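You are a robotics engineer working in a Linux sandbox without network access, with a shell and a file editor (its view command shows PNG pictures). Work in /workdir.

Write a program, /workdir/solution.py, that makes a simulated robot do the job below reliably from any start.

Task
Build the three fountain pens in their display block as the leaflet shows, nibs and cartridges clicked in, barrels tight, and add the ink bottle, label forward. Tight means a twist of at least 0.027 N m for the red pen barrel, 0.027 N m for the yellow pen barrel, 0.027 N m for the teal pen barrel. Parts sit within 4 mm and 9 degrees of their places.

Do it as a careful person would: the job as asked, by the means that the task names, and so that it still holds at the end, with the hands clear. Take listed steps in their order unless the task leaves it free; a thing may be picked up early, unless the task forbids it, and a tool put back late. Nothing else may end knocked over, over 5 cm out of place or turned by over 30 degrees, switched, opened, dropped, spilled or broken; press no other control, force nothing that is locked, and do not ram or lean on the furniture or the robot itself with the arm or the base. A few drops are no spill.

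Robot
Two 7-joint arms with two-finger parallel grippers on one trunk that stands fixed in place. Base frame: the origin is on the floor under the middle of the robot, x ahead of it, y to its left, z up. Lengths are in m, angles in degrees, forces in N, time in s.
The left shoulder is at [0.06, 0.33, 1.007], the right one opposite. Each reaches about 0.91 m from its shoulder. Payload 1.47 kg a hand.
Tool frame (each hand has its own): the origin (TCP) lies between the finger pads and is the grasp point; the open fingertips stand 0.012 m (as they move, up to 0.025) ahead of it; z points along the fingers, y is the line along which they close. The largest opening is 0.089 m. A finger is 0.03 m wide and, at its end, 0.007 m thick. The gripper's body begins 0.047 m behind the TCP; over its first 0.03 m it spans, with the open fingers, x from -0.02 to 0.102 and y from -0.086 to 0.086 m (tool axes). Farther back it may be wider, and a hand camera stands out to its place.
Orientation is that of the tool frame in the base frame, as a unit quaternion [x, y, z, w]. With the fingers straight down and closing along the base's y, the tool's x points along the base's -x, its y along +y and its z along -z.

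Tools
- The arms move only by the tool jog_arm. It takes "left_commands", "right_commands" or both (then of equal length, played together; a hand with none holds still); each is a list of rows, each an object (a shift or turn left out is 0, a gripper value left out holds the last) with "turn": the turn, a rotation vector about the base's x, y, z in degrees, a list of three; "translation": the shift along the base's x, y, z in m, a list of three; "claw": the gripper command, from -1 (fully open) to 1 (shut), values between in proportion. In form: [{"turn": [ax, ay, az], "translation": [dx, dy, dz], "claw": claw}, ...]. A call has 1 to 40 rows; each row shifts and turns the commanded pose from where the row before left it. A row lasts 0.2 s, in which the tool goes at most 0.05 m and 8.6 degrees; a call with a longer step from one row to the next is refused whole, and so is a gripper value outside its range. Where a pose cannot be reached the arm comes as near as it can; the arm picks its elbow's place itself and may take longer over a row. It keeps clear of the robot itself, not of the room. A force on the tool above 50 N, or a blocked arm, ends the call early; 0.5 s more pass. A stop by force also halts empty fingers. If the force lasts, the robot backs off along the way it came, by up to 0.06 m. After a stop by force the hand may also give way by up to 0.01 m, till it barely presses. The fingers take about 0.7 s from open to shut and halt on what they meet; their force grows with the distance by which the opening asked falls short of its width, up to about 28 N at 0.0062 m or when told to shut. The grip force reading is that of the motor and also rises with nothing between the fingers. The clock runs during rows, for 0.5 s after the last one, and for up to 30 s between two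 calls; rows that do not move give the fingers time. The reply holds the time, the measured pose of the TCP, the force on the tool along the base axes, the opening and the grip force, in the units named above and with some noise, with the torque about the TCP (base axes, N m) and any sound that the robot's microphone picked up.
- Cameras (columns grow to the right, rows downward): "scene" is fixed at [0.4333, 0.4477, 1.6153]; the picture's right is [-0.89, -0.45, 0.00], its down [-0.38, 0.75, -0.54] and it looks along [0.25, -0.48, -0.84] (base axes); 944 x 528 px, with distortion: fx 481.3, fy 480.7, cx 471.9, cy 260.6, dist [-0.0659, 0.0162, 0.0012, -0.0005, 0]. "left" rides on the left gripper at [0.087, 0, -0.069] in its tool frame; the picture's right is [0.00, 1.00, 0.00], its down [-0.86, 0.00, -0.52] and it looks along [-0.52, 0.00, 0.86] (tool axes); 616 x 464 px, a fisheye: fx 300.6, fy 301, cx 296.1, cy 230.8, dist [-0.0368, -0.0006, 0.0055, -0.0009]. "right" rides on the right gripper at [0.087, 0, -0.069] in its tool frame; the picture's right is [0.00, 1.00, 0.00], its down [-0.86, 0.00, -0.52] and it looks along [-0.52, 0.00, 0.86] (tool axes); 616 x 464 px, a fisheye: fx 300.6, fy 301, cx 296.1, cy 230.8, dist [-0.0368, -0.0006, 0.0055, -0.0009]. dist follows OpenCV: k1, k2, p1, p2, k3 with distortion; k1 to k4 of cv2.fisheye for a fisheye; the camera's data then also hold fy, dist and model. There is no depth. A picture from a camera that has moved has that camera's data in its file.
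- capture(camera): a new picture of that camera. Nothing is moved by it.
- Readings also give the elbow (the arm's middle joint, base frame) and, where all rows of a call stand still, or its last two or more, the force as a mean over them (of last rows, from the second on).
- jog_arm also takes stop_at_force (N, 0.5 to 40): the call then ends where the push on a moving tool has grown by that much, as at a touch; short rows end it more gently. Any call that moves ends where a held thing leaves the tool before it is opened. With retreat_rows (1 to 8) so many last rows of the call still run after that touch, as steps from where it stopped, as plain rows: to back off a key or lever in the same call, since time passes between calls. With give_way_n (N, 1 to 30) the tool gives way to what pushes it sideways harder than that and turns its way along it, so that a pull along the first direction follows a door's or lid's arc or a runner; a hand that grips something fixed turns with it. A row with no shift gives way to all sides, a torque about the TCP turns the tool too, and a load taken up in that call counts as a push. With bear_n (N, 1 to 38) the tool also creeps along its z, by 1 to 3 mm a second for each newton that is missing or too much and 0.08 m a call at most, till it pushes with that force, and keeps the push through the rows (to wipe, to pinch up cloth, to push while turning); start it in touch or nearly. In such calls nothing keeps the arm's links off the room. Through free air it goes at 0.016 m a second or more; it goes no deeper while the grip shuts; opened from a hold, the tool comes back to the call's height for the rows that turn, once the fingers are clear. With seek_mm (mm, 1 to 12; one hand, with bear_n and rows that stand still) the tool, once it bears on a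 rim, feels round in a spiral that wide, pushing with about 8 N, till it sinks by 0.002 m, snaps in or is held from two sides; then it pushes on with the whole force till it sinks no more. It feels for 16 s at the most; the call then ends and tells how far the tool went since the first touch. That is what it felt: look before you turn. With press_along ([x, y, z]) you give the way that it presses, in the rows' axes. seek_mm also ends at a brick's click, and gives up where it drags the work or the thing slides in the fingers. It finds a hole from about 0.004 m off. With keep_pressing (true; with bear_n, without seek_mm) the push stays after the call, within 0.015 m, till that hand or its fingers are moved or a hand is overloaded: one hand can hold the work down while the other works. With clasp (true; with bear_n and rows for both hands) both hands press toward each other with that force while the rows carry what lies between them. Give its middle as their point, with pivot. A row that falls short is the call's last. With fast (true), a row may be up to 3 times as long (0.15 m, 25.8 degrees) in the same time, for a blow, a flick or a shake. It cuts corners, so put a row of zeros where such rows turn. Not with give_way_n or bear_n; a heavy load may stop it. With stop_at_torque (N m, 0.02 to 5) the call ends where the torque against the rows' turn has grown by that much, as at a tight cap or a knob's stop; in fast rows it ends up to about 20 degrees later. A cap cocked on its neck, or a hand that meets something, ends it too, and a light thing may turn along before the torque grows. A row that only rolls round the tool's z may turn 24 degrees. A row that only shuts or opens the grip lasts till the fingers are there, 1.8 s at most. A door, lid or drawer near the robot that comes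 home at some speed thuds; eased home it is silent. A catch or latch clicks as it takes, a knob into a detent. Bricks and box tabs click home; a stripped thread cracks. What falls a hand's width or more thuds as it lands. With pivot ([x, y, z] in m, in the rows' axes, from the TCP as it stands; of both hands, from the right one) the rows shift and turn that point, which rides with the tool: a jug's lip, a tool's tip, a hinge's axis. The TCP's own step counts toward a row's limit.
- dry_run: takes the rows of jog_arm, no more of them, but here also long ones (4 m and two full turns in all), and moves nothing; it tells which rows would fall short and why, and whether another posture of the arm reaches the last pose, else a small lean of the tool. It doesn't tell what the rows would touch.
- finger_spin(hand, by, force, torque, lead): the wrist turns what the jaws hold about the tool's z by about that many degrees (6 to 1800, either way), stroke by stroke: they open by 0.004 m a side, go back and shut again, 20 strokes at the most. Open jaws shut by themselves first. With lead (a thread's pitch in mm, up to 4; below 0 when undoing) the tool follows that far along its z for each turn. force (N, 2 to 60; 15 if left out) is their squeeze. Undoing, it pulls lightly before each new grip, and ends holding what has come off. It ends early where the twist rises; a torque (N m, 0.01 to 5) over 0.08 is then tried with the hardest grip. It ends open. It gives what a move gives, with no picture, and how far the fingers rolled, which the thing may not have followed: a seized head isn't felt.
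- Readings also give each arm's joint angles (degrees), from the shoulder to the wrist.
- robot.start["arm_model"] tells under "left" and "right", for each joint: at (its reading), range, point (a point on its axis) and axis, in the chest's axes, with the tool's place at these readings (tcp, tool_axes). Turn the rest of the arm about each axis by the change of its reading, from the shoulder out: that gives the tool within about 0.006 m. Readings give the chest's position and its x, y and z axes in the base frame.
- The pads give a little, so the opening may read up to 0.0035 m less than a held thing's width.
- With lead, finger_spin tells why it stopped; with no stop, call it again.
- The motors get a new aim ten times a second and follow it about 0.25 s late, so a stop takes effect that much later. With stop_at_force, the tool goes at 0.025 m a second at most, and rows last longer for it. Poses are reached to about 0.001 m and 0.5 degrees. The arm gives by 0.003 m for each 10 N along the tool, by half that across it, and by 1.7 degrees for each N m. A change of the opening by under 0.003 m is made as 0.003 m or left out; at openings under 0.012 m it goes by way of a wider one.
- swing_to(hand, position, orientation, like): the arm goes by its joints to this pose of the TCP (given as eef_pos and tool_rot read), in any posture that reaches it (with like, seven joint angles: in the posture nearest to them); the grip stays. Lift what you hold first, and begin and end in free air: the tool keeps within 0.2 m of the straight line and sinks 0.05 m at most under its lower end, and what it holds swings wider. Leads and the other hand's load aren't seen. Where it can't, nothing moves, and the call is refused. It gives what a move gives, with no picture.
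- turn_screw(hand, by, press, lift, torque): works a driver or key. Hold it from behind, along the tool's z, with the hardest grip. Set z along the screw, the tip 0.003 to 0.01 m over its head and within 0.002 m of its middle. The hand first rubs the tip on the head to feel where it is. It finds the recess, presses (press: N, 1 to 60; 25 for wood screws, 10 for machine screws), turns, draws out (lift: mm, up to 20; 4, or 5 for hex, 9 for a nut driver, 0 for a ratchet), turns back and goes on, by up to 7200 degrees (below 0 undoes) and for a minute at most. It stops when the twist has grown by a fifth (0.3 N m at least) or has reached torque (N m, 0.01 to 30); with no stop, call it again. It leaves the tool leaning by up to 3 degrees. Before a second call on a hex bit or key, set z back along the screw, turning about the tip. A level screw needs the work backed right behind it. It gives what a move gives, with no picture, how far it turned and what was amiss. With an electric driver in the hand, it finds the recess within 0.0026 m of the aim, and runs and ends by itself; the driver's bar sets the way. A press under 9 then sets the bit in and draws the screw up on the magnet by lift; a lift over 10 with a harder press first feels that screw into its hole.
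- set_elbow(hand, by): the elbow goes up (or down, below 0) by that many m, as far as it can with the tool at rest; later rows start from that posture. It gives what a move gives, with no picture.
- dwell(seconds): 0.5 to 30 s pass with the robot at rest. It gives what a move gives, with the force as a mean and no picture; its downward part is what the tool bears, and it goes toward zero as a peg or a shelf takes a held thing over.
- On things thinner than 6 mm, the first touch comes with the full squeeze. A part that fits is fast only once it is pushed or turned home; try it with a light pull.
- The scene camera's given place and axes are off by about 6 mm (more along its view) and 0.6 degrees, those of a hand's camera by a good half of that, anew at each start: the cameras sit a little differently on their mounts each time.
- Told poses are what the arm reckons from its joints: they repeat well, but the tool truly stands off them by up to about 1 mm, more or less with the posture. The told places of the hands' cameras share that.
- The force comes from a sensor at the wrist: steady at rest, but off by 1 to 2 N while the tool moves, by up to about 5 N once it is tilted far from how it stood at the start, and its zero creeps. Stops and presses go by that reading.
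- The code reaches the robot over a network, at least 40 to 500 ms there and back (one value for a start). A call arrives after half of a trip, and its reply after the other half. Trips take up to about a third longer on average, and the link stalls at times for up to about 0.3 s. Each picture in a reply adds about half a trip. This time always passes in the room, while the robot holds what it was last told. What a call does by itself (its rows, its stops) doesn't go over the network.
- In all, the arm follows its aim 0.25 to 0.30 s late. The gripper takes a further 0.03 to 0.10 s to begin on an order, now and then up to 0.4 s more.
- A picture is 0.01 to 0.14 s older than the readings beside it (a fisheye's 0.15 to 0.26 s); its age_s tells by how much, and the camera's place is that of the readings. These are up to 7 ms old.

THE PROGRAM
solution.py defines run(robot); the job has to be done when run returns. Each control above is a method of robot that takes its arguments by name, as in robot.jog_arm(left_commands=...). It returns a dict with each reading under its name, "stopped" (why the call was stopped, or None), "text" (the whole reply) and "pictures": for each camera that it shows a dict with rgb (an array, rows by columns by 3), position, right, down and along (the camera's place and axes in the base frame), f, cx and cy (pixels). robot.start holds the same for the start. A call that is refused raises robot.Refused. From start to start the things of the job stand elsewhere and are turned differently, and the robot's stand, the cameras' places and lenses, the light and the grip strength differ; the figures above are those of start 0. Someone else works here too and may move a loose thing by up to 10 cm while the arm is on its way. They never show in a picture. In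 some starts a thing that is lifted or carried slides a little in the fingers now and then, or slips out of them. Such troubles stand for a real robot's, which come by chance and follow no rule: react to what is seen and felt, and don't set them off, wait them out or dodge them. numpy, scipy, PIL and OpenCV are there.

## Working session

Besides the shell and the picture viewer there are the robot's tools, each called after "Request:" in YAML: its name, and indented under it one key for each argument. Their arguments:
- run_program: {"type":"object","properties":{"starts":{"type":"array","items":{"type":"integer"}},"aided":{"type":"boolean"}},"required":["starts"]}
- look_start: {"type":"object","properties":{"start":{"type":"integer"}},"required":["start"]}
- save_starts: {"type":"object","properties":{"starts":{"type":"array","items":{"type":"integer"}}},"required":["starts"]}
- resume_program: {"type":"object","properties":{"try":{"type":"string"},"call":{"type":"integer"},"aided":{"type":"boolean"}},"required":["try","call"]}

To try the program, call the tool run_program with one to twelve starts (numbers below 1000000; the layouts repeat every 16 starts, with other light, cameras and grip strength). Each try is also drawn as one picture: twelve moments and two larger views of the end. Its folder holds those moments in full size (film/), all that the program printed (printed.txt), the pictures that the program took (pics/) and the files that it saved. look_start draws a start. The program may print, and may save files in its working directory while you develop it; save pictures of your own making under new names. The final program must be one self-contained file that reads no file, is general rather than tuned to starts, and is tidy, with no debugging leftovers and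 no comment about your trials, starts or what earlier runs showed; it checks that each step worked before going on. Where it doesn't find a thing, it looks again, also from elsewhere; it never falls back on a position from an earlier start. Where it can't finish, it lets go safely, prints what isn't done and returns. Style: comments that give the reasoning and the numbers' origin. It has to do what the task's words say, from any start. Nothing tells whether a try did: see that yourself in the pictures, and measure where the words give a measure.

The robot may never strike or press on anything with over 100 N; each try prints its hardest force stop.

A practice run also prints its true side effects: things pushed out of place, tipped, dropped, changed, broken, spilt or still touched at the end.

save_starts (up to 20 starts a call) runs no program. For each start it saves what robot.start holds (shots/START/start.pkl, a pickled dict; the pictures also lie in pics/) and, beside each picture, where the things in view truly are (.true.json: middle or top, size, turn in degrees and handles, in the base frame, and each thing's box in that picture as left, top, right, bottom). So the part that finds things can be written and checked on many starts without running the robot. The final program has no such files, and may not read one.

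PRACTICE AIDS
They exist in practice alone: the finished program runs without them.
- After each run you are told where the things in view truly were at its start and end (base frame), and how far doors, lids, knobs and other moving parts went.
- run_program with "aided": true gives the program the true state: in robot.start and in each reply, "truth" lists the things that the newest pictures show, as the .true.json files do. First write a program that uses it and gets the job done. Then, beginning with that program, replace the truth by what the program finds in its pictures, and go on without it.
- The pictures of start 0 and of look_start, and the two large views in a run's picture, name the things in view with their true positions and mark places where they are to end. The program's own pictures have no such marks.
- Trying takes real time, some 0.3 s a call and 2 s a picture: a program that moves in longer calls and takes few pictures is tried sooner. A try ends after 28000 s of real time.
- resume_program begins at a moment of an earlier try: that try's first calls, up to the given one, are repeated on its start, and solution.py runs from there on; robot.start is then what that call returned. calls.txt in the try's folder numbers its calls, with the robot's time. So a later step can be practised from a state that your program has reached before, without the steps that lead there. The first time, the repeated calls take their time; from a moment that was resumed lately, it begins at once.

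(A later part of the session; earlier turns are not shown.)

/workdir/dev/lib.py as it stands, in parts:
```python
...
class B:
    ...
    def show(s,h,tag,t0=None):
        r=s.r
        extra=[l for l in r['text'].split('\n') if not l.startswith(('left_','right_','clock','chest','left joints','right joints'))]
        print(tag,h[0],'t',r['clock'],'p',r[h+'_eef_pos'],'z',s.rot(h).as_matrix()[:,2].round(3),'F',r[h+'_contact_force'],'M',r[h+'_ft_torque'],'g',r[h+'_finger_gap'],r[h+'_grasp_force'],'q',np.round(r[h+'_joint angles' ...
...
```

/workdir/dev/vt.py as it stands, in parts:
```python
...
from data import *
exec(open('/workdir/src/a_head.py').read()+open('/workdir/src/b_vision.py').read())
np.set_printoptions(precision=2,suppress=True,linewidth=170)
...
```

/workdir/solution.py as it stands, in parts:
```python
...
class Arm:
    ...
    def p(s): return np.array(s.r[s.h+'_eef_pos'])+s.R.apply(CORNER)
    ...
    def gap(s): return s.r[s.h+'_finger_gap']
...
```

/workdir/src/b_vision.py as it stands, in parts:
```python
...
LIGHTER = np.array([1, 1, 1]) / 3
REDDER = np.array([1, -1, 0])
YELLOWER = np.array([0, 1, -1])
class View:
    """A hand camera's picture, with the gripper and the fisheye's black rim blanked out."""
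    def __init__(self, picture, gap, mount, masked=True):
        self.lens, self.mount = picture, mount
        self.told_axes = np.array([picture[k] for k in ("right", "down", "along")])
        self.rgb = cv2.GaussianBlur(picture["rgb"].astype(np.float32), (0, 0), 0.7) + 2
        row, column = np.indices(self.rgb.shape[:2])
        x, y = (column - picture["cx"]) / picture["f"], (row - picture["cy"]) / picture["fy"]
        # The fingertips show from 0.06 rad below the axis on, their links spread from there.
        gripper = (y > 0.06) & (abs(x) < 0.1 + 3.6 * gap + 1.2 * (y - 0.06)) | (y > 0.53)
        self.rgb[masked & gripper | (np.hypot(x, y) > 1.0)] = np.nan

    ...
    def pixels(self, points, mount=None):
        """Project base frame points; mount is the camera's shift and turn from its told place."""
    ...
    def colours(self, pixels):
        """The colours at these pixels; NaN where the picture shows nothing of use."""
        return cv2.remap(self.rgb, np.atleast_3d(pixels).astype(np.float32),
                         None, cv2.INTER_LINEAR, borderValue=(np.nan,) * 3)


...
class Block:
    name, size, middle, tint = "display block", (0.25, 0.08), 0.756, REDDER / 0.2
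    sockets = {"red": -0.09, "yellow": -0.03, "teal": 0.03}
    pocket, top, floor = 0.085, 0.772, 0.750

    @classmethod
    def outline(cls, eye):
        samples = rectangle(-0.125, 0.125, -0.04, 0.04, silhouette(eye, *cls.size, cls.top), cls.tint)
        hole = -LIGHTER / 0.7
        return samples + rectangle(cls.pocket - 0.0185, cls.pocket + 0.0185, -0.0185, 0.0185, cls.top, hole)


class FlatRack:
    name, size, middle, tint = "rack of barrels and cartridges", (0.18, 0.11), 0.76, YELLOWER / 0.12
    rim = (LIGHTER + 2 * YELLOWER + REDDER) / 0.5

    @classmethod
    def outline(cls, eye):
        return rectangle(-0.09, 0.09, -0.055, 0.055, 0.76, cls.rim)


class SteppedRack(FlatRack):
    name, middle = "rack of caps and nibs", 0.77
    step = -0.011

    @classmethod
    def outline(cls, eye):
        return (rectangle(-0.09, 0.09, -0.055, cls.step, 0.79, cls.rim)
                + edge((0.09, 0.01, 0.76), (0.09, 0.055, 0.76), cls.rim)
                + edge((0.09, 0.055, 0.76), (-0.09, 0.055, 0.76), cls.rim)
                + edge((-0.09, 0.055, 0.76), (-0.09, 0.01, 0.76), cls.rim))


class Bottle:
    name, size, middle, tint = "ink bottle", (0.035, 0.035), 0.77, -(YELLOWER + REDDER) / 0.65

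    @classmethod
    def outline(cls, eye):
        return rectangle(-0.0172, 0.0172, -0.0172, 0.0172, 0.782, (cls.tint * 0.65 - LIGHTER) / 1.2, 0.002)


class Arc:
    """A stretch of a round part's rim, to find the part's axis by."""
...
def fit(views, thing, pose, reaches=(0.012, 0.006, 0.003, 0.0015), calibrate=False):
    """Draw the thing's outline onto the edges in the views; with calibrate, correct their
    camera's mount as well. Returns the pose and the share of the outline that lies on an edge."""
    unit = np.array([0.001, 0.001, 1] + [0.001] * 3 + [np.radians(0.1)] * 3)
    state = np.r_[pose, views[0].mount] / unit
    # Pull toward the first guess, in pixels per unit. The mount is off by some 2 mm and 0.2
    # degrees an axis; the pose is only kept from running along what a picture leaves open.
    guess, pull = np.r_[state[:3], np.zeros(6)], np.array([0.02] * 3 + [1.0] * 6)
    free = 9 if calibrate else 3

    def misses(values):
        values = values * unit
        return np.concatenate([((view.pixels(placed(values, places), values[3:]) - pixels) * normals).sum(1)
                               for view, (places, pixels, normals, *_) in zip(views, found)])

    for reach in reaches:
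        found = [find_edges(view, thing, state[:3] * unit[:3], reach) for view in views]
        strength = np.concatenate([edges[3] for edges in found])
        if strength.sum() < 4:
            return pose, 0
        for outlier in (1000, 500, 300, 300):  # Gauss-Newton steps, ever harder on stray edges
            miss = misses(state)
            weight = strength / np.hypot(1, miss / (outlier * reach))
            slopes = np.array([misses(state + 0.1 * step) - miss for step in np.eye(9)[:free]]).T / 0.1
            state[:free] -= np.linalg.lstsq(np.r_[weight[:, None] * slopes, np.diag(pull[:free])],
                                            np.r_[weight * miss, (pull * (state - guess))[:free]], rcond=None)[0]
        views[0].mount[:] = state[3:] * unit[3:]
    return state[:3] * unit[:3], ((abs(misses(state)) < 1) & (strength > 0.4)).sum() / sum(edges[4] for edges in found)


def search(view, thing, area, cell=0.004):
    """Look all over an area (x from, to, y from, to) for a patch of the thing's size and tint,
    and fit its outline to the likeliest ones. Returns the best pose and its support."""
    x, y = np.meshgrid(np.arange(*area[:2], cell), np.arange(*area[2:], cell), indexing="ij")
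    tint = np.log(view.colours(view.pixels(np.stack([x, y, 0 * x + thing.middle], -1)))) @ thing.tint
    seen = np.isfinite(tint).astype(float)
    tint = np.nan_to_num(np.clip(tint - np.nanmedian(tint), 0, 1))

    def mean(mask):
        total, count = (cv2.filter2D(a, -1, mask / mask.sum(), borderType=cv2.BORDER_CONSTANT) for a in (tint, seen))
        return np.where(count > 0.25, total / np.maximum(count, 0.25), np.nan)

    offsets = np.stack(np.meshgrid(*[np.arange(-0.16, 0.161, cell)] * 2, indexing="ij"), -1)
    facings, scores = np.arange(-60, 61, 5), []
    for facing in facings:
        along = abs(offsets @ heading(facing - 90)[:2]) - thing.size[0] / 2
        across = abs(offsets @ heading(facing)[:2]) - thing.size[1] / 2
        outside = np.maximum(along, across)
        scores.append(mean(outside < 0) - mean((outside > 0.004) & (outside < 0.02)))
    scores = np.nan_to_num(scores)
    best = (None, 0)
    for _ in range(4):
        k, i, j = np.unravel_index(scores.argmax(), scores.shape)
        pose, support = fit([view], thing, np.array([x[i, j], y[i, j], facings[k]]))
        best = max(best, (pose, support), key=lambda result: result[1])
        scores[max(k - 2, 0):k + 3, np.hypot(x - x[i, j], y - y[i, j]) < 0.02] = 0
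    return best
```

View /workdir/pics/m.png

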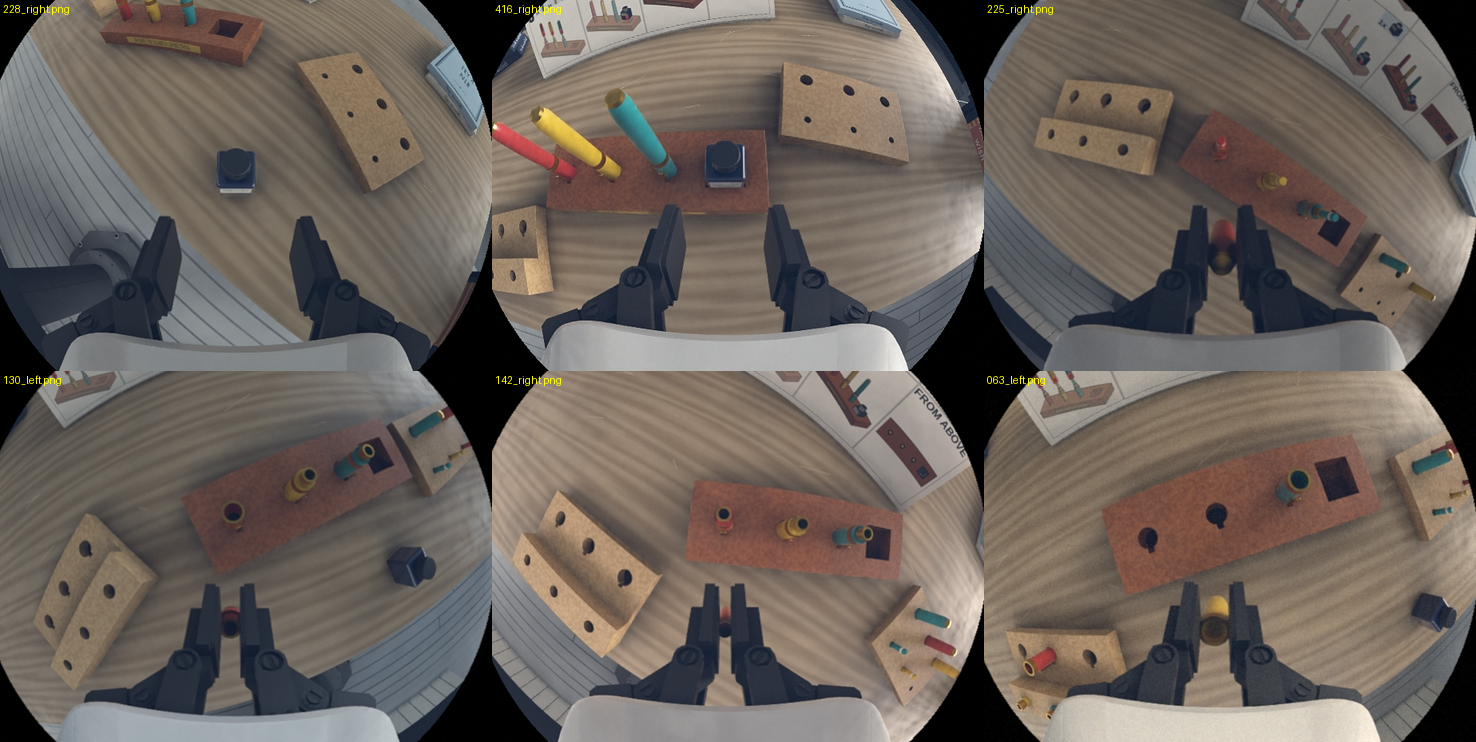

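```bash
cd /workdir; cat > src/a_head.py <<'E'
"""Build three fountain pens in their display block and add the ink bottle.

The order is the leaflet's: caps, nibs, cartridges, barrels, bottle. The block, the two racks
and the bottle are found by fitting their outlines to the hand cameras' pictures, anew before
every grip and every insertion. The last millimetre of each insertion is found by touch.

Lengths are in m, angles in degrees, forces in N. The things' sizes and the heights of their
rims and seats are measured ones; the figures of arms and cameras are from the robot's data.
"""
from collections import namedtuple
from contextlib import suppress

import cv2
import numpy as np
from scipy.spatial.transform import Rotation

UP = np.array([0.0, 0.0, 1.0])
TABLE = 0.74


class Unfinished(Exception):
    """A step did not work; the message tells what was seen or felt."""


def heading(azimuth):
    """The level unit vector at this azimuth (degrees from the base's x)."""
    angle = np.radians(azimuth)
    return np.stack([np.cos(angle), np.sin(angle), 0 * angle], -1)


def at(point, z):
    return np.array([point[0], point[1], z])


def placed(pose, points):
    """Points given as (to the right, to the back, height) on a thing at pose (x, y, facing),
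    in the base frame. Facing is the azimuth along which one looks at the thing's front."""
    axes = np.array([heading(pose[2] - 90), heading(pose[2]), UP])
    return np.asarray(points, float) @ axes + at(pose, 0)


E
python3 - <<'E'
s=open('/workdir/src/b_vision.py').read()
s=s.replace("0.1 + 3.6 * gap + 1.2 * (y - 0.06))","0.1 + 3.4 * gap + 2 * (y - 0.06) ** 2)")
s=s.replace("np.array([0.02] * 3 + [1.0] * 6)","np.array([0.2] * 3 + [1.0] * 6)")
s=s.replace('''    sockets = {"red": -0.09, "yellow": -0.03, "teal": 0.03}
    pocket, top''','''    area, least_tint, least_support = (0.5, 0.96, -0.3, 0.3), 0.2, 0.25
    sockets = {"red": -0.09, "yellow": -0.03, "teal": 0.03}
    pocket, top''')
s=s.replace('''    rim = (LIGHTER + 2''','''    area, least_tint, least_support = (0.48, 0.92, -0.55, 0.0), 0.1, 0.3
    slots = (-0.06, 0.0, 0.06)
    rim = (LIGHTER + 2''')
s=s.replace('''    step = -0.011
''','''    area = (0.48, 0.92, 0.0, 0.55)
    step = -0.011
''')
s=s.replace('''-(YELLOWER + REDDER) / 0.65

''','''-(YELLOWER + REDDER) / 0.65
    area, least_tint, least_support = (0.49, 0.85, -0.45, 0.15), 0.45, 0.45

''')
s=s.replace("def search(view, thing, area, cell=0.004):","def search(view, thing, cell=0.004):").replace("np.arange(*area[:2], cell), np.arange(*area[2:], cell)","np.arange(*thing.area[:2], cell), np.arange(*thing.area[2:], cell)")
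s=s.replace('''scores.shape)
        pose, support''','''scores.shape)
        if scores[k, i, j] < thing.least_tint:
            break
        pose, support''')
s+='''

def redness(view, foot, top):
    """How much redder than green the side of an upright part is, from foot up to the height top."""
    axis = np.linspace(foot, at(foot, top), 12)
    return np.median(np.log(view.colours(view.pixels(axis)[None])) @ REDDER)


def label_contrast(view, pose, foot):
    """How much lighter the middle of the bottle's front is than its dark shoulder."""
    def lightness(back, z):
        spots = [(right, back, foot + z) for right in np.linspace(-0.01, 0.01, 9)]
        return np.median(np.log(view.colours(view.pixels(placed(pose, spots))[None])) @ LIGHTER)
    return lightness(-0.0175, 0.028) - lightness(-0.015, 0.042)


'''
open('/workdir/src/b_vision.py','w').write(s)
E
cat > src/c_motion.py <<'E'
# ---------------------------------------------------------------- moving

OPENING = 0.0888
# Points in the tool's axes. The hand always leans, so that it passes over the neighbouring
# parts, and pinches with the lower corner of its pads; all moves are moves of that corner.
CORNER = np.array([-0.015, 0, 0.0243])
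CAMERA = np.array([0.087, 0, -0.069])
WRIST = np.array([-0.076, 0, -0.247])
# Joint angles with elbow up and wrist straight, far from every joint's limit.
EASY_POSTURE = [5, -9, 0, 125, 0, 44, 0]
PAUSE = [{}]  # a row of zeros: the arm lags its aim by a row and would cut corners without it


def stance(azimuth, lean):
    """The tool's orientation with the fingers pointing this far from straight down toward
    this azimuth, and closing level."""
    lean = np.radians(lean)
    x = np.cos(lean) * heading(azimuth) + np.sin(lean) * UP
    z = np.sin(lean) * heading(azimuth) - np.cos(lean) * UP
    return Rotation.from_matrix(np.array([x, np.cross(z, x), z]).T)


def claw(gap):
    """A row that opens or shuts the fingers to this gap."""
    return [{"claw": 1 - 2 * gap / OPENING}]


class Arm:
    """One arm, the aim that it was last given, and the correction of its camera's mount."""

    def __init__(self, robot, hand):
        self.robot, self.hand = robot, hand
        self.side = 1 if hand == "left" else -1
        self.shoulder = np.array([0.06, 0.33 * self.side, 1.007])
        self.home = np.array([0.555, 0.3 * self.side, 0.995])
        self.mount = np.zeros(6)
        self.hold = 0.0  # how far the foot of what it holds hangs below the corner
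        self.read(robot.start)
        self.aim_here()

    def read(self, reply):
        self.rotation = Rotation.from_quat(reply[f"{self.hand}_tool_rot"])
        self.point = reply[f"{self.hand}_eef_pos"] + self.rotation.apply(CORNER)
        self.push = reply[f"{self.hand}_contact_force"][2]
        self.gap = reply[f"{self.hand}_finger_gap"]
        self.joints = np.array(reply[f"{self.hand}_joint angles"])

    def aim_here(self):
        self.aim, self.aim_rotation, self.owed = self.point, self.rotation, np.zeros(3)

    @property
    def foot(self):
        return self.point[2] - self.hold

    def bearing(self, point):
        return np.degrees(np.arctan2(point[1] - self.shoulder[1], point[0] - self.shoulder[0]))

    def reaches(self, point, azimuth, lean):
        """Up to 0.63 m from shoulder to wrist the elbow is still bent and the arm follows well."""
        wrist = point + stance(azimuth, lean).apply(WRIST - CORNER)
        return np.linalg.norm(wrist - self.shoulder) < 0.63

    def rows(self, point, rotation=None, step=0.04, turn_step=8):
        """Rows that take the corner straight from the last aim to this one."""
        start, first = self.aim, self.aim_rotation
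        self.aim, self.aim_rotation = point, first if rotation is None else rotation
        turn = (self.aim_rotation * first.inv()).as_rotvec(degrees=True)
        count = 1 + int(max(np.linalg.norm(point - start) / step, np.linalg.norm(turn) / turn_step) - 1e-6)
        shares = np.linspace(0, 1, count + 1)[:, None]
        turned = Rotation.from_rotvec(shares * turn, degrees=True) * first
        rows = []
        for shift in np.diff(start + shares * (point - start) - turned.apply(CORNER), axis=0):
            # The robot rounds each shift to 0.1 mm; the remainder goes into the next row.
            rounded = (shift + self.owed).round(4)
            self.owed += shift - rounded
            rows.append({"translation": rounded.tolist(), "turn": (turn / count).tolist()})
        return rows

    def play(self, rows, **stops):
        for first in range(0, len(rows), 40):
            reply = self.robot.jog_arm(**{f"{self.hand}_commands": rows[first:first + 40]}, **stops)
            self.read(reply)
            if reply["stopped"]:
                break
        return reply

    def move(self, rows):
        """Play rows through free air, and make sure that the hand arrived."""
        stopped = self.play(rows)["stopped"]
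        if stopped or np.linalg.norm(self.point - self.aim) > 0.003:
            self.aim_here()
            raise Unfinished(stopped or f"the {self.hand} hand fell short")
        # Rows are relative, so the aim is eased toward the readings lest the two drift apart;
        # eased only, as a single pose is off by some 0.5 mm.
        self.aim = self.aim + 0.3 * (self.point - self.aim)
        astray = (self.rotation * self.aim_rotation.inv()).as_rotvec()
        self.aim_rotation = Rotation.from_rotvec(0.3 * astray) * self.aim_rotation

    def over(self, point, rotation, clear=0.0):
        """Go up, across and down to a pose, crossing with the held part's foot at clear or higher."""
        z = max(self.aim[2], point[2], clear + self.hold)
        rows = self.rows(at(self.aim, z), step=0.03) + PAUSE if z > self.aim[2] + 0.003 else []
        rows += self.rows(at(point, z), rotation)
        self.move(rows + (PAUSE + self.rows(point, step=0.03) if z > point[2] + 0.001 else []))

    def feel(self, foot, force=2.5):
        """Go down till the foot is at this height; tells whether it touched something first."""
        rows = self.rows(at(self.aim, foot + self.hold), step=0.004)
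        touched = bool(self.play(rows, stop_at_force=force)["stopped"])
        if touched:
            self.aim = at(self.aim, self.point[2] - 0.0005)
        return touched

    def release(self, gap):
        self.play(claw(gap))
        self.hold = 0.0

    def stand_off(self, target, azimuth, lean, height, clear):
        """Go where the camera has the target 11 degrees above its axis, clear of the fingers.
        The axis is tilted 31 degrees from the fingers, hence the 20."""
        eye = stance(azimuth, lean).apply(CAMERA - CORNER)
        ahead = (height + eye[2] - target[2]) * np.tan(np.radians(lean - 20))
        self.over(at(target - eye - ahead * heading(azimuth), height), stance(azimuth, lean), clear)

    def look(self):
        picture = self.robot.capture(camera=self.hand)["pictures"][self.hand]
        return View(picture, self.gap, self.mount)

    def swing_home(self):
        rotation = stance(0, 20)
        with suppress(self.robot.Refused):  # then the arm goes on in the posture that it has
            self.read(self.robot.swing_to(hand=self.hand, like=EASY_POSTURE,
                                          position=(self.home - rotation.apply(CORNER)).tolist(),
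                                          orientation=rotation.as_quat().tolist()))
            self.aim_here()

    def go_home(self):
        """Draw back to the arm's own side, and untwist it if shoulder or wrist have wound up."""
        if np.linalg.norm(self.point - self.home) > 0.01:
            with suppress(Unfinished):
                self.over(self.home, stance(0, 20))
        if (abs(self.joints[[0, 2, 4]]) > [95, 95, 110]).any():
            self.swing_home()


def next_offset(misses, play):
    """The likeliest place of a hole after these misses, as an offset from where it was seen.
    Sight is mostly good to 1 mm, but a part that has tipped in the fingers adds up to 3 mm."""
    offsets = np.mgrid[-4:4.1:0.2, -4:4.1:0.2].reshape(2, -1).T / 1000
    odds = (1 + (offsets ** 2).sum(1) / 0.002 ** 2) ** -2
    for miss in misses:
        odds *= 1 - 0.8 * np.exp(-((offsets - miss) ** 2).sum(1) / (2 * play ** 2))
    return at(offsets[odds.argmax()], 0)


def peck(arm, aim, inside, goal, play):
    """Lower the held part toward the height goal until its foot gets below inside. After a touch
    on the rim it is lifted and tried beside: dragged along, it would take the loose work with it."""
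    offsets, stops = np.empty((0, 2)), np.empty(0)
    for _ in range(80):
        touched = arm.feel(goal)
        if arm.gap < 0.004:
            raise Unfinished("it slipped from the fingers")
        # A part that has slid down in the fingers meets the rim and the seat early, but the seat
        # still lies 5 mm or more below the rim.
        inside = max([inside, *stops[stops < inside + 0.008] - 0.004])
        if not touched or arm.foot < inside:
            return
        offsets, stops = np.vstack([offsets, (arm.point - aim)[:2]]), np.append(stops, arm.foot)
        lifted = arm.point[2] + 0.008
        beside = aim + next_offset(offsets[stops >= inside], play)
        arm.move(arm.rows(at(arm.aim, lifted)) + PAUSE + arm.rows(at(beside, lifted)))
    raise Unfinished("it does not go in")


def seat_cap(arm, aim, azimuth, lean):
    """Lower a cap into its socket, wiggling it where its clip catches on the socket's notch."""
    peck(arm, aim, 0.7655, 0.752, 0.0008)
    for _ in range(4):
        caught = arm.foot
        if caught < 0.7555:
            return
        # A clip on the block's top (foot at 0.7635) has missed the notch. Deeper, it is in the
        # notch already, and a wide twist would turn the block.
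        twists = (0, 4, -4, 8, -8) if caught < 0.761 else (0, 4, 8, 13, 18, 23, 28, -4, -8, -13, -18, -23, -28)
        pressed = arm.point - 0.0035 * UP  # the arm gives 0.9 mm a newton, so this is 4 N
        arm.play(arm.rows(pressed, step=0.002))
        for twist in twists:
            arm.play(arm.rows(pressed, stance(azimuth + twist, lean)) + PAUSE)
            if arm.foot < caught - 0.0025:
                break
        if abs(twist) > 8 and arm.foot < caught - 0.0025:
            azimuth += twist  # it had turned in the fingers by that much
        arm.play(arm.rows(at(pressed, arm.point[2]), stance(azimuth, lean)))
        arm.feel(0.752)
    if arm.foot > 0.7555:
        raise Unfinished("it does not sink to the socket's floor")


def click(arm, azimuth):
    """Push the held part down, some 5 N more each time, until it snaps in (at 9 to 19 N)."""
    start, snapped = arm.point, False
    for _ in range(9):
        # A leaning hand gives way forward under the load; that is taken back to push straight.
        astray = 0.7 * at(arm.point - start, 0) + 0.001 * heading(azimuth)
        reply = arm.play(arm.rows(arm.aim - astray - 0.006 * UP, step=0.003))
        snapped = "snap" in reply["text"]
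        if snapped or reply["stopped"] or arm.push > 26:
            break
    arm.play(arm.rows(at(start, arm.point[2] + 0.0003), step=0.006))
    if not snapped:
        raise Unfinished("it did not click")


def screw_down(arm, axis, azimuth, half, lean):
    """Turn a barrel clockwise by strokes of the whole hand about its axis, from half to -half."""
    # The thread is three turns of 1.6 mm, and the first stroke may be spent on finding its start.
    plain = int(np.ceil((3 * 360 + 70) / (2 * half)))
    for stroke in range(plain + 6):
        sunk = min(0.005, 0.0016 * stroke * 2 * half / 360)
        arm.move(arm.rows(axis - sunk * UP, stance(azimuth + half, lean)))
        # 3.2 mm short of the barrel's width is about 11 N. The pads then slip at about 0.1 N m:
        # well above tight, and half of what would turn the block.
        squeeze = claw(0.0128 - 0.0003 * max(0, stroke - plain))
        end = (arm.aim - 0.0004 * UP, stance(azimuth - half, lean))
        if stroke < plain:
            arm.play(squeeze + arm.rows(*end) + 2 * PAUSE)
        else:
            arm.play(squeeze + 2 * PAUSE)
            # Twice the 0.027 N m asked for, as the reading is only good to about that much.
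            if arm.play(arm.rows(*end, turn_step=4), stop_at_torque=0.055)["stopped"]:
                # The pads are wound up by some 6 degrees and the pen is against one side of its
                # notch. Turning back sets it straight, with no twist on the thread.
                arm.aim_here()
                arm.play(arm.rows(arm.aim, Rotation.from_rotvec(9 * UP, degrees=True) * arm.rotation) + 2 * PAUSE)
                arm.release(0.028)
                return
        if arm.gap < 0.01:
            raise Unfinished("no barrel between the fingers")
        arm.release(0.028)
    raise Unfinished("it does not get tight")


E
cat > src/d_job.py <<'E'
# ---------------------------------------------------------------- the job

# Each kind of part: its rack and its row there; the heights of the rack's top and of the part's
# foot and top in it; the height at which it is pinched and its width there; the height of the
# top of what it goes onto; and a height that clears all that stands by then.
Part = namedtuple("Part", "name rack row deck foot top pinch width entry clear")
CAP = Part("cap", SteppedRack, 0.030, 0.760, 0.744, 0.806, 0.790, 0.0165, 0.772, 0.830)
NIB = Part("nib", SteppedRack, -0.033, 0.790, 0.764, 0.807, 0.797, 0.0108, 0.812, 0.845)
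CARTRIDGE = Part("cartridge", FlatRack, -0.030, 0.760, 0.745, 0.793, 0.773, 0.0072, 0.829, 0.875)
BARREL = Part("barrel", FlatRack, 0.030, 0.760, 0.745, 0.825, 0.793, 0.0160, 0.860, 0.915)
CLEAR = BARREL.clear
BARREL_TINTS = {"red": REDDER / 0.6, "yellow": YELLOWER / 0.5, "teal": -REDDER / 0.5}
# Places (x, y toward the arm's own side, lean) from which a hand at its home's height sees,
# between them, all of the table that it can reach.
LOOKOUTS = [(0.555, 0.3, 20), (0.58, 0.12, 25), (0.58, 0.15, 10), (0.6, 0.15, 40), (0.6, 0.42, 25), (0.58, 0, 10)]


class Job:
    def __init__(self, robot):
        self.left, self.right = Arm(robot, "left"), Arm(robot, "right")
        self.poses = {}  # where each thing was last seen
        self.slots = {}  # (part, colour): its spot on the rack

    def take_arm(self, arm):
        """The arms take turns over the block; the other one waits at home."""
        (self.right if arm is self.left else self.left).go_home()
        return arm

    def arm_for(self, rack):
        return self.take_arm(self.left if rack is SteppedRack else self.right)

    def attempt(self, what, step, *arguments):
        """Try a step up to three times, each from a new look; tells whether it was done."""
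        for _ in range(3):
            try:
                step(*arguments)
                return True
            except (Unfinished, self.left.robot.Refused) as trouble:
                print(f"{what}: {trouble}")
                for arm in (self.left, self.right):
                    arm.aim_here()
                    arm.release(max(0.03, min(OPENING, arm.gap + 0.008)))
                    arm.go_home()
        return False

    def locate(self, view, thing):
        """Update the thing's pose from this view; tells whether it shows there."""
        results = [search(view, thing)]
        if thing in self.poses and thing is not Bottle:  # the block's pocket has the bottle's outline
            results.append(fit([view], thing, self.poses[thing], (0.006, 0.003, 0.0015)))
        pose, support = max(results, key=lambda result: result[1])
        if support >= thing.least_support:
            if thing is Bottle and thing in self.poses:  # square: keep to the same face
                pose[2] += 90 * round((self.poses[thing][2] - pose[2]) / 90)
            self.poses[thing] = pose
        return support >= thing.least_support

    def find(self, arm, thing):
        for x, y, lean in LOOKOUTS:
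            with suppress(Unfinished):  # a picture from short of the lookout serves as well
                arm.over(np.array([x, y * arm.side, arm.home[2]]), stance(0, lean))
            if self.locate(arm.look(), thing):
                return
        raise Unfinished(f"the {thing.name} is not to be seen")

    def sight(self, arm, thing, spot, angle, lean, height, clear):
        """Look at a spot on a thing from close by, at this angle to its facing, until the thing
        is where the look before had it: someone may move it. Returns the last view."""
        for _ in range(6):
            before = placed(self.poses[thing], spot)
            arm.stand_off(before, self.poses[thing][2] + angle, lean, height, clear)
            view = arm.look()
            if not self.locate(view, thing):
                self.find(arm, thing)
            elif np.linalg.norm(placed(self.poses[thing], spot) - before) < 0.004:
                return view
        raise Unfinished(f"two looks at the {thing.name} do not agree")

    def survey(self, rack):
        """Find a rack and the block, calibrate the arm's camera, and tell the parts' colours."""
        arm = self.arm_for(rack)
        self.find(arm, rack)
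        self.find(arm, Block)
        # The camera sits some millimetres off its told place. Only its true place makes views of
        # the block from different sides, heights and leans agree.
        angle, views = arm.bearing(self.poses[Block]) - self.poses[Block][2], []
        for right, aside, lean, height in ((0, 0, 25, 0.93), (-0.05, -35, 35, 0.86), (0, 0, 45, 0.86),
                                           (0.05, 35, 35, 0.86)):
            spot = placed(self.poses[Block], (right, 0, Block.top))
            arm.stand_off(spot, self.poses[Block][2] + angle + aside, lean, height, 0.86)
            views.append(arm.look())
        self.poses[Block], support = fit(views, Block, self.poses[Block], calibrate=True)
        if support < 0.45:
            arm.mount[:] = 0
            raise Unfinished("the views of the block do not agree")
        for part in (CAP, NIB, CARTRIDGE, BARREL):
            if part.rack is rack:
                self.read_colours(arm, part)

    def read_colours(self, arm, part):
        """A row holds one part of each colour, so they need only be ranked by redness."""
        spots = [(right, part.row, part.deck) for right in part.rack.slots]
        for angle in (0, -20, 20):
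            view = self.sight(arm, part.rack, spots[1], angle, 40, 0.86, 0.86)
            feet = placed(self.poses[part.rack], spots)
            tints = np.array([redness(view, foot + 0.004 * UP, part.top - 0.004) for foot in feet])
            if (np.diff(np.sort(tints)) > 0.12).all():
                for colour, slot in zip(("teal", "yellow", "red"), tints.argsort()):
                    self.slots[part, colour] = spots[slot]
                return
        raise Unfinished(f"the {part.name}s' colours cannot be told apart")

    def plan_grip(self, arm, part, slot, socket):
        """The least lean within reach, and the hand's angles to the rack's and the block's facing.
        From 30 degrees on the gripper passes over the part that it holds. Caps and nibs are keyed
        and stand in the rack as they go into the block, so for them both angles are the same."""
        rack, block = self.poses[part.rack], self.poses[Block]
        source = at(placed(rack, slot), part.pinch)
        target = at(placed(block, socket), part.entry + part.pinch - part.foot)
        for lean in range(30, 61):
            for aside in sorted(range(-24, 25, 3), key=abs):
                place = arm.bearing(target) + aside - block[2]
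                pick = place if part.rack is SteppedRack else arm.bearing(source) - rack[2]
                if (arm.reaches(source, rack[2] + pick, lean)
                        and all(arm.reaches(target + dz * UP, block[2] + place, lean) for dz in (0.008, -0.032))):
                    return pick, place, lean
        raise Unfinished("out of reach")

    def pick(self, arm, point, rotation, top, foot, width):
        """Come down with open fingers around a thing, pinch it at this point and draw it out."""
        arm.over(at(point, top + 0.006), rotation)
        if arm.feel(point[2], force=4):
            raise Unfinished("the fingers met something on the way down")
        arm.play(claw(0))
        if abs(arm.gap - width) > 0.003:
            raise Unfinished("it was not between the fingers")
        arm.hold = arm.point[2] - foot

    def put_back(self, arm, part, slot, angle, lean):
        """Return a part that would not go in to its slot, which also stands it upright again."""
        arm.aim_here()
        with suppress(Unfinished):
            self.sight(arm, part.rack, slot, angle, lean, part.top + 0.02 + arm.hold, part.clear)
        pose = self.poses[part.rack]
        arm.over(at(placed(pose, slot), part.deck + 0.008 + arm.hold), stance(pose[2] + angle, lean), part.top + 0.02)
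        peck(arm, placed(pose, slot), part.deck - 0.006, part.foot, 0.001)

    def add_part(self, part, colour):
        arm = self.arm_for(part.rack)
        slot, socket = self.slots[part, colour], (Block.sockets[colour], 0, Block.top)
        pick, place, lean = self.plan_grip(arm, part, slot, socket)
        if arm.gap > 0.032:
            arm.release(0.03)  # narrow enough to pass between neighbours 0.06 m apart
        self.sight(arm, part.rack, slot, pick, lean, 0.85, part.clear)
        pose = self.poses[part.rack]
        self.pick(arm, at(placed(pose, slot), part.pinch), stance(pose[2] + pick, lean),
                  part.top, part.foot, part.width)
        try:
            arm.move(arm.rows(arm.aim + 0.03 * UP, step=0.012))
            self.insert(arm, part, colour, socket, place, lean)
        except Unfinished:
            if arm.gap > 0.004:
                self.put_back(arm, part, slot, pick, lean)
            raise
        arm.release(0.03)
        arm.move(arm.rows(at(arm.aim, part.clear), step=0.03))

    def insert(self, arm, part, colour, socket, angle, lean):
        hover = part.entry + 0.008 + arm.hold
        view = self.sight(arm, Block, socket, angle, lean, max(hover, 0.85), part.clear)
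        if abs(arm.gap - part.width) > 0.003:
            raise Unfinished("it slipped from the fingers")
        azimuth, aim = self.poses[Block][2] + angle, placed(self.poses[Block], socket)
        if part is BARREL:
            aim = aim - self.barrel_offset(arm, view, colour, azimuth)
        arm.over(at(aim, hover), stance(azimuth, lean))
        # The heights are those of the part's foot: one between rim and seat, and the seat's.
        if part is CAP:
            seat_cap(arm, aim, azimuth, lean)
        elif part is NIB:
            peck(arm, aim, 0.794, 0.788, 0.001)
            click(arm, azimuth)
        elif part is CARTRIDGE:
            peck(arm, aim, 0.8268, 0.8245, 0.001)
            click(arm, azimuth)
        else:
            peck(arm, aim, 0.826, 0.822, 0.0005)

    @staticmethod
    def barrel_offset(arm, view, colour, azimuth):
        """Where the held barrel's foot is from the corner; it has only 0.5 mm of play on the nib."""
        rim = Arc(arm.foot, 0.008, BARREL_TINTS[colour], range(15, 166, 10))
        whole = View(view.lens, arm.gap, arm.mount, masked=False)
        foot, support = fit([whole], rim, at(arm.point, azimuth), (0.004, 0.002, 0.0015))
        # With much lean the barrel's top hides its foot from the camera.
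        return at(foot - arm.point, 0) if support > 0.5 else np.zeros(3)

    def tighten(self, colour):
        """Screw a barrel down with the nearer arm, which can swing the wider strokes."""
        socket = (Block.sockets[colour], 0, 0.866)  # 0.037 m under the loose barrel's top
        axis = placed(self.poses[Block], socket)
        arm = self.take_arm(min(self.left, self.right, key=lambda a: np.linalg.norm(axis - a.shoulder)))
        azimuth = arm.bearing(axis)
        lean, half = next(((lean, half) for lean in (45, 52, 60) for half in range(48, 23, -4)
                           if arm.reaches(axis, azimuth + half, lean)), (60, 20))
        arm.release(0.028)
        self.sight(arm, Block, (*socket[:2], Block.top), azimuth - self.poses[Block][2], 35, 0.92, CLEAR)
        axis = placed(self.poses[Block], socket)
        arm.over(at(axis, CLEAR), stance(azimuth, lean))
        if arm.feel(axis[2], force=4):
            raise Unfinished("the fingers met something on the way down")
        screw_down(arm, axis, azimuth, half, lean)
        arm.move(arm.rows(at(axis, arm.aim[2]), stance(azimuth, lean)) + arm.rows(at(axis, CLEAR), step=0.03))

    def face_label(self, arm):
        """Find the bottle and turn its pose to the labelled face, of those that the hand can reach."""
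        self.find(arm, Bottle)
        bearing, found = arm.bearing(self.poses[Bottle]), self.poses[Bottle][2]
        for facing in sorted(found + np.array([-90, 0, 90]), key=lambda a: abs(a - bearing))[:2]:
            self.poses[Bottle][2] = facing
            view = self.sight(arm, Bottle, (0, 0, Bottle.middle), 0, 35, 0.86, CLEAR)
            if label_contrast(view, self.poses[Bottle], TABLE) > 0.7:
                return
        raise Unfinished("its label is on no side that the hand can reach")

    def add_bottle(self):
        arm, lean = self.take_arm(self.right), 35
        arm.release(0.06)
        self.face_label(arm)
        # Pinched 8 mm short of its middle, which keeps the gripper's links short of the teal pen.
        pose, short = self.poses[Bottle], 0.008
        stood = placed(pose, (0, -short, 0.766))
        self.pick(arm, stood, stance(pose[2], lean), 0.804, TABLE, 0.0347)
        try:
            arm.go_home()  # so near the body the wrist may have wound up, and would not reach the block
            self.sight(arm, Block, (Block.pocket, 0, Block.top), 0, lean, 0.85, CLEAR)
            if arm.gap < 0.03:
                raise Unfinished("it slipped from the fingers")
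            aim = placed(self.poses[Block], (Block.pocket, -short, Block.top + 0.006 + arm.hold))
            arm.over(aim, stance(self.poses[Block][2], lean))
            peck(arm, aim, 0.755, Block.floor, 0.0008)
        except Unfinished:
            if arm.gap > 0.004:
                arm.aim_here()
                arm.over(stood + 0.01 * UP, stance(pose[2], lean), CLEAR)
                arm.feel(TABLE)
            raise
        arm.release(0.043)  # no wider: the teal pen stands 0.055 m from the bottle's middle
        arm.move(arm.rows(at(arm.aim, 0.82), step=0.02))

    def inspect(self):
        """A last look at the block; returns what does not show in its place."""
        view = self.sight(self.right, Block, (0, 0, Block.top), 0, 45, 0.93, CLEAR)
        pose = self.poses[Block]
        tints = {colour: redness(view, placed(pose, (right, 0, 0.83)), 0.89) for colour, right in Block.sockets.items()}
        label = label_contrast(view, at(placed(pose, (Block.pocket, 0, 0)), pose[2]), Block.floor)
        print(tints, label)


def run(robot):
    job, undone = Job(robot), []
    for arm in (job.left, job.right):
        arm.swing_home()
    surveyed = {rack: job.attempt(rack.name, job.survey, rack) for rack in (SteppedRack, FlatRack)}
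    pens = list(Block.sockets)  # those that are right so far; nothing is built on a failed step
    for part in (CAP, NIB, CARTRIDGE, BARREL):
        # Each arm begins at the far socket, so that it never works across a part that it has set.
        for colour in list(Block.sockets)[::-1 if part.rack is SteppedRack else 1]:
            what = f"{colour} {part.name}"
            if not (colour in pens and surveyed[part.rack] and job.attempt(what, job.add_part, part, colour)
                    and (part is not BARREL or job.attempt(what, job.tighten, colour))):
                pens = [pen for pen in pens if pen != colour]
                undone.append(what)
    if not (Block in job.poses and job.attempt(Bottle.name, job.add_bottle)):
        undone.append(Bottle.name)
    job.attempt("last look", job.inspect)
    for arm in (job.left, job.right):
        arm.go_home()
    print("Not done: " + ", ".join(undone) if undone else "Done.")
E
cat > dev/instrument.py <<'E'


# ================= development logging only
import pickle, sys, traceback
np.set_printoptions(precision=4,suppress=True,linewidth=200)
LOG=[];TR={};NOTES=[];STEP=['']
def note(*a): s=' '.join(map(str,a));NOTES.append(s);print('NOTE',s)
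def _learn(r):
    for x in r.get('truth',[]):
        n=x['name'] if x['name']!='pen parts rack' else 'rackL' if x['size'][2]>0.04 else 'rackR'
        TR[n]=x
class Spy:
    def __init__(s,rb): s.rb=rb;s.start=rb.start;s.Refused=rb.Refused;_learn(rb.start)
    def __getattr__(s,n):
        def f(**k):
            try: r=getattr(s.rb,n)(**k)
            except s.rb.Refused as e: note('REFUSED',n,e);raise
            _learn(r);s.last=r
            return r
        return f
def _caller():
    return '/'.join(f.name for f in traceback.extract_stack()[:-2] if f.name not in('run','_run','attempt','<module>','w','play','_play','<dictcomp>'))[-40:]
_p=Arm.play
def _play(s,rows,**k):
    r=_p(s,rows,**k);h=s.hand
    extra=[l[:200] for l in r['text'].split('\n') if not l.startswith(('left_','right_','clock','chest','left joints','right joints','stops so far')) and 'changed by as much' not in l]
    print(_caller(),h[0],r['clock'],'p',s.point,'foot %.4f'%s.foot,'e',((s.point-s.aim)*1000).round(1),'F',r[h+'_contact_force'],'M',r[h+'_ft_torque'],'g',s.gap,r[h+'_grasp_force'],'q',s.joints.round().astype(int),'STOP' if r['stopped'] else '',extra or '')
    return r
Arm.play=_play
_l=Arm.look
def _look(s):
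    v=_l(s);LOG.append(dict(label=_caller(),step=STEP[0],hand=s.hand,p=s.point,R=s.rotation.as_quat(),gap=s.gap,hold=s.hold,mount=s.mount.copy(),truth=dict(TR)));return v
Arm.look=_look
_loc=Job.locate
NAMES={Block:'pen display block',SteppedRack:'rackL',FlatRack:'rackR',Bottle:'square ink bottle'}
def _locate(s,view,thing):
    ok=_loc(s,view,thing);t=TR.get(NAMES[thing]);p=s.poses.get(thing)
    LOG[-1].update(thing=thing.__name__,pose=None if p is None else p.copy(),ok=ok)
    print('  LOC',len(LOG)-1,thing.__name__,ok,p,'err',((p-[*t['centre'][:2],t['yaw']+90])*[1000,1000,1]).round(1) if t and p is not None else '')
    return ok
Job.locate=_locate
def _wrap(name,show):
    f=globals()[name]
    def w(*a,**k):
        r=f(*a,**k);show(a,k,r);return r
    globals()[name]=w
_wrap('fit',lambda a,k,r:print('  FIT',getattr(a[1],'__name__','arc'),r[0],round(r[1],2),a[0][0].mount*1000) if k or isinstance(a[1],Arc) else None)
_wrap('search',lambda a,k,r:print('  SEARCH',a[1].__name__,r[0],round(r[1],2)))
_wrap('redness',lambda a,k,r:print('  RED %.2f'%r))
_wrap('label_contrast',lambda a,k,r:print('  LABEL %.2f'%r))
_at=Job.attempt
def _attempt(s,what,step,*a):
    STEP[0]=what+' '+step.__name__;print('=====',STEP[0]);ok=_at(s,what,step,*a)
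    if not ok: note('FAILED',what)
    return ok
Job.attempt=_attempt
_ui=Unfinished.__init__
def _u(s,*a): note('UNFINISHED',STEP[0],*a);Exception.__init__(s,*a)
Unfinished.__init__=_u
_run=run
def run(robot):
    try: _run(Spy(robot))
    except Exception: note('EXC',traceback.format_exc())
    pickle.dump(LOG,open('log.pkl','wb'))
    print(' '*3000);print('\n'.join(n[:200] for n in NOTES[:8]))
E
cat > mk.sh <<'E'
#!/bin/sh
cd /workdir; cat src/a_head.py src/b_vision.py src/c_motion.py src/d_job.py > final.py
if [ "$1" = dev ]; then cat final.py dev/instrument.py $2 > solution.py; else cp final.py solution.py; fi
python3 -c "import ast;ast.parse(open('/workdir/solution.py').read())"
E
chmod +x mk.sh; ./mk.sh dev; python3 -c "import solution"; wc -l final.py; python3 -m pyflakes final.py 2>&1 | head
```

```text
791 final.py
python3.13: No module named pyflakes
```

Request:
run_program:
  starts: [32,37,38]
  aided: true

```text
start 32: the program ran to its end; ended at 207 s after 150 calls; force stops 0; side effects: none; picture: runs/024_start32/film.png
truly, at the start (base frame, m): pen display block middle [0.775, 0.008, 0.756], turned -94.0 degrees; red pen cap middle [0.712, 0.273, 0.775], turned -105.0 degrees; yellow pen cap middle [0.697, 0.215, 0.775], turned -105.0 degrees; teal pen cap middle [0.727, 0.331, 0.775], turned -105.0 degrees; square ink bottle middle [0.578, -0.17, 0.77], turned -58.0 degrees; red nib unit middle [0.637, 0.231, 0.785], turned -105.0 degrees; red ink cartridge middle [0.705, -0.338, 0.769], turned -84.0 degrees; red pen barrel middle [0.758, -0.272, 0.785], turned -84.0 degrees; yellow nib unit middle [0.668, 0.347, 0.785], turned -105.0 degrees; yellow ink cartridge middle [0.699, -0.278, 0.769], turned -84.0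 degrees; yellow pen barrel middle [0.765, -0.331, 0.785], turned -84.0 degrees; teal nib unit middle [0.652, 0.289, 0.785], turned -105.0 degrees; teal ink cartridge middle [0.692, -0.219, 0.769], turned -84.0 degrees; teal pen barrel middle [0.752, -0.212, 0.785], turned -84.0 degrees
truly, at the end (base frame, m): pen display block middle [0.775, 0.008, 0.756], turned -94.0 degrees; red pen cap middle [0.712, 0.273, 0.775], turned -105.0 degrees; yellow pen cap middle [0.697, 0.215, 0.775], turned -105.0 degrees; teal pen cap middle [0.727, 0.331, 0.775], turned -105.0 degrees; square ink bottle middle [0.769, -0.077, 0.78], turned -94.0 degrees; red nib unit middle [0.637, 0.231, 0.785], turned -105.0 degrees; red ink cartridge middle [0.705, -0.338, 0.769], turned -84.0 degrees; red pen barrel middle [0.758, -0.272, 0.785], turned -84.0 degrees; yellow nib unit middle [0.668, 0.347, 0.785], turned -105.0 degrees; yellow ink cartridge middle [0.699, -0.278, 0.769], turned -84.0 degrees; yellow pen barrel middle [0.765, -0.331, 0.785], turned -84.0 degrees; teal nib unit middle [0.652, 0.289, 0.785], turned -105.0 degrees; teal ink cartridge middle [0.692, -0.219, 0.769], turned -84.0 degrees; teal pen barrel middle [0.752, -0.212, 0.785], turned -84.0 degrees; pen parts rack middle [0.684, 0.281, 0.765], turned -105.0 degrees; pen parts rack middle [0.729, -0.275, 0.75], turned -84.0 degrees
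                                                                                                                                                                                                                                                                                                                                                                                                                                                                                                                                                                                                                                                                                                                                                                                                                                                                                                                                                                                                                                                                                                                                                                                                                                                                                                                                                                                                                                                                                                                                                                                                                                                                                                                                                                                                                                                                                                                                                                                                                                                                                                                                                                                                                                        
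UNFINISHED rack of caps and nibs survey the nibs' colours cannot be told apart
UNFINISHED rack of caps and nibs survey the nibs' colours cannot be told apart
UNFINISHED rack of caps and nibs survey the nibs' colours cannot be told apart
FAILED rack of caps and nibs
UNFINISHED ink bottle add_bottle its label is on no side that the hand can reach

start 37: the program ran to its end; ended at 189 s after 108 calls; force stops 0; side effects: none; picture: runs/024_start37/film.png
truly, at the start (base frame, m): pen display block middle [0.792, 0.004, 0.756], turned -102.0 degrees; red pen cap middle [0.634, 0.202, 0.775], turned -71.0 degrees; yellow pen cap middle [0.653, 0.145, 0.775], turned -71.0 degrees; teal pen cap middle [0.615, 0.259, 0.775], turned -71.0 degrees; square ink bottle middle [0.575, -0.245, 0.77], turned -49.0 degrees; red nib unit middle [0.595, 0.125, 0.785], turned -71.0 degrees; red ink cartridge middle [0.682, -0.353, 0.769], turned -107.0 degrees; red pen barrel middle [0.756, -0.312, 0.785], turned -107.0 degrees; yellow nib unit middle [0.556, 0.239, 0.785], turned -71.0 degrees; yellow ink cartridge middle [0.699, -0.295, 0.769], turned -107.0 degrees; yellow pen barrel middle [0.739, -0.37, 0.785], turned -107.0 degrees; teal nib unit middle [0.576, 0.182, 0.785], turned -71.0 degrees; teal ink cartridge middle [0.716, -0.238, 0.769], turned -107.0 degrees; teal pen barrel middle [0.773, -0.255, 0.785], turned -107.0 degrees; pen parts rack middle [0.727, -0.304, 0.75], turned -107.0 degrees
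truly, at the end (base frame, m): pen display block middle [0.792, 0.004, 0.756], turned -102.0 degrees; red pen cap middle [0.634, 0.202, 0.775], turned -71.0 degrees; yellow pen cap middle [0.653, 0.145, 0.775], turned -71.0 degrees; teal pen cap middle [0.615, 0.259, 0.775], turned -71.0 degrees; square ink bottle middle [0.774, -0.078, 0.78], turned -102.0 degrees; red nib unit middle [0.595, 0.125, 0.785], turned -71.0 degrees; red ink cartridge middle [0.682, -0.353, 0.769], turned -107.0 degrees; red pen barrel middle [0.756, -0.312, 0.785], turned -107.0 degrees; yellow nib unit middle [0.556, 0.239, 0.785], turned -71.0 degrees; yellow ink cartridge middle [0.699, -0.295, 0.769], turned -107.0 degrees; yellow pen barrel middle [0.739, -0.37, 0.785], turned -107.0 degrees; teal nib unit middle [0.576, 0.182, 0.785], turned -71.0 degrees; teal ink cartridge middle [0.716, -0.238, 0.769], turned -107.0 degrees; teal pen barrel middle [0.773, -0.255, 0.785], turned -107.0 degrees; pen parts rack middle [0.607, 0.193, 0.765], turned -71.0 degrees; pen parts rack middle [0.727, -0.304, 0.75], turned -107.0 degrees
                                                                                                                                                                                                                                                                                                                                                                                                                                                                                                                                                                                                                                                                                                                                                                                                                                                                                                                                                                                                                                                                                                                                                                                                                                                                                                                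                                                                                                                                                                                                                                                                                                                                                                                                                                                                                                                                                                                                                                                                                                                                                                                                                                                                                                                                                                                                         
UNFINISHED rack of caps and nibs survey the nibs' colours cannot be told apart
UNFINISHED rack of caps and nibs survey the nibs' colours cannot be told apart
UNFINISHED rack of caps and nibs survey the nibs' colours cannot be told apart
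FAILED rack of caps and nibs

start 38: the program ran to its end; ended at 195 s after 133 calls; force stops 0; side effects: none; picture: runs/024_start38/film.png
truly, at the start (base frame, m): pen display block middle [0.767, -0.022, 0.756], turned -113.0 degrees; red pen cap middle [0.685, 0.245, 0.775], turned -91.0 degrees; yellow pen cap middle [0.684, 0.185, 0.775], turned -91.0 degrees; teal pen cap middle [0.686, 0.305, 0.775], turned -91.0 degrees; square ink bottle middle [0.57, -0.24, 0.77], turned -80.0 degrees; red nib unit middle [0.622, 0.186, 0.785], turned -91.0 degrees; red ink cartridge middle [0.735, -0.347, 0.769], turned -68.0 degrees; red pen barrel middle [0.768, -0.268, 0.785], turned -68.0 degrees; yellow nib unit middle [0.624, 0.306, 0.785], turned -91.0 degrees; yellow ink cartridge middle [0.712, -0.291, 0.769], turned -68.0 degrees; yellow pen barrel middle [0.79, -0.324, 0.785], turned -68.0 degrees; teal nib unit middle [0.623, 0.246, 0.785], turned -91.0 degrees; teal ink cartridge middle [0.69, -0.235, 0.769], turned -68.0 degrees; teal pen barrel middle [0.745, -0.213, 0.785], turned -68.0 degrees; pen parts rack middle [0.656, 0.246, 0.765], turned -91.0 degrees
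truly, at the end (base frame, m): pen display block middle [0.767, -0.022, 0.756], turned -113.0 degrees; red pen cap middle [0.685, 0.245, 0.775], turned -91.0 degrees; yellow pen cap middle [0.684, 0.185, 0.775], turned -91.0 degrees; teal pen cap middle [0.686, 0.305, 0.775], turned -91.0 degrees; square ink bottle middle [0.57, -0.24, 0.77], turned -80.0 degrees; red nib unit middle [0.622, 0.186, 0.785], turned -91.0 degrees; red ink cartridge middle [0.735, -0.347, 0.769], turned -68.0 degrees; red pen barrel middle [0.768, -0.268, 0.785], turned -68.0 degrees; yellow nib unit middle [0.624, 0.306, 0.785], turned -91.0 degrees; yellow ink cartridge middle [0.712, -0.291, 0.769], turned -68.0 degrees; yellow pen barrel middle [0.79, -0.324, 0.785], turned -68.0 degrees; teal nib unit middle [0.623, 0.246, 0.785], turned -91.0 degrees; teal ink cartridge middle [0.69, -0.235, 0.769], turned -68.0 degrees; teal pen barrel middle [0.745, -0.213, 0.785], turned -68.0 degrees; pen parts rack middle [0.656, 0.246, 0.765], turned -91.0 degrees; pen parts rack middle [0.74, -0.28, 0.75], turned -68.0 degrees
                                                                                                                                                                                                                                                                                                                                                                                                                                                                                                                                                                                                                                                                                                                                                                                                                                                                                                                                                                                                                                                                                                                                                                                                                                                                                                                            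                                                                                                                                                                                                                                                                                                                                                                                                                                                                                                                                                                                                                                                                                                                        
UNFINISHED rack of caps and nibs survey the nibs' colours cannot be told apart
UNFINISHED rack of caps and nibs survey the nibs' colours cannot be told apart
UNFINISHED rack of caps and nibs survey the nibs' colours cannot be told apart
FAILED rack of caps and nibs
UNFINISHED ink bottle add_bottle its label is on no side that the hand can reach
UNFINISHED ink bottle add_bottle its label is on no side that the hand can reach
UNFINISHED ink bottle add_bottle its label is on no side that the hand can reach
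FAILED ink bottle
```

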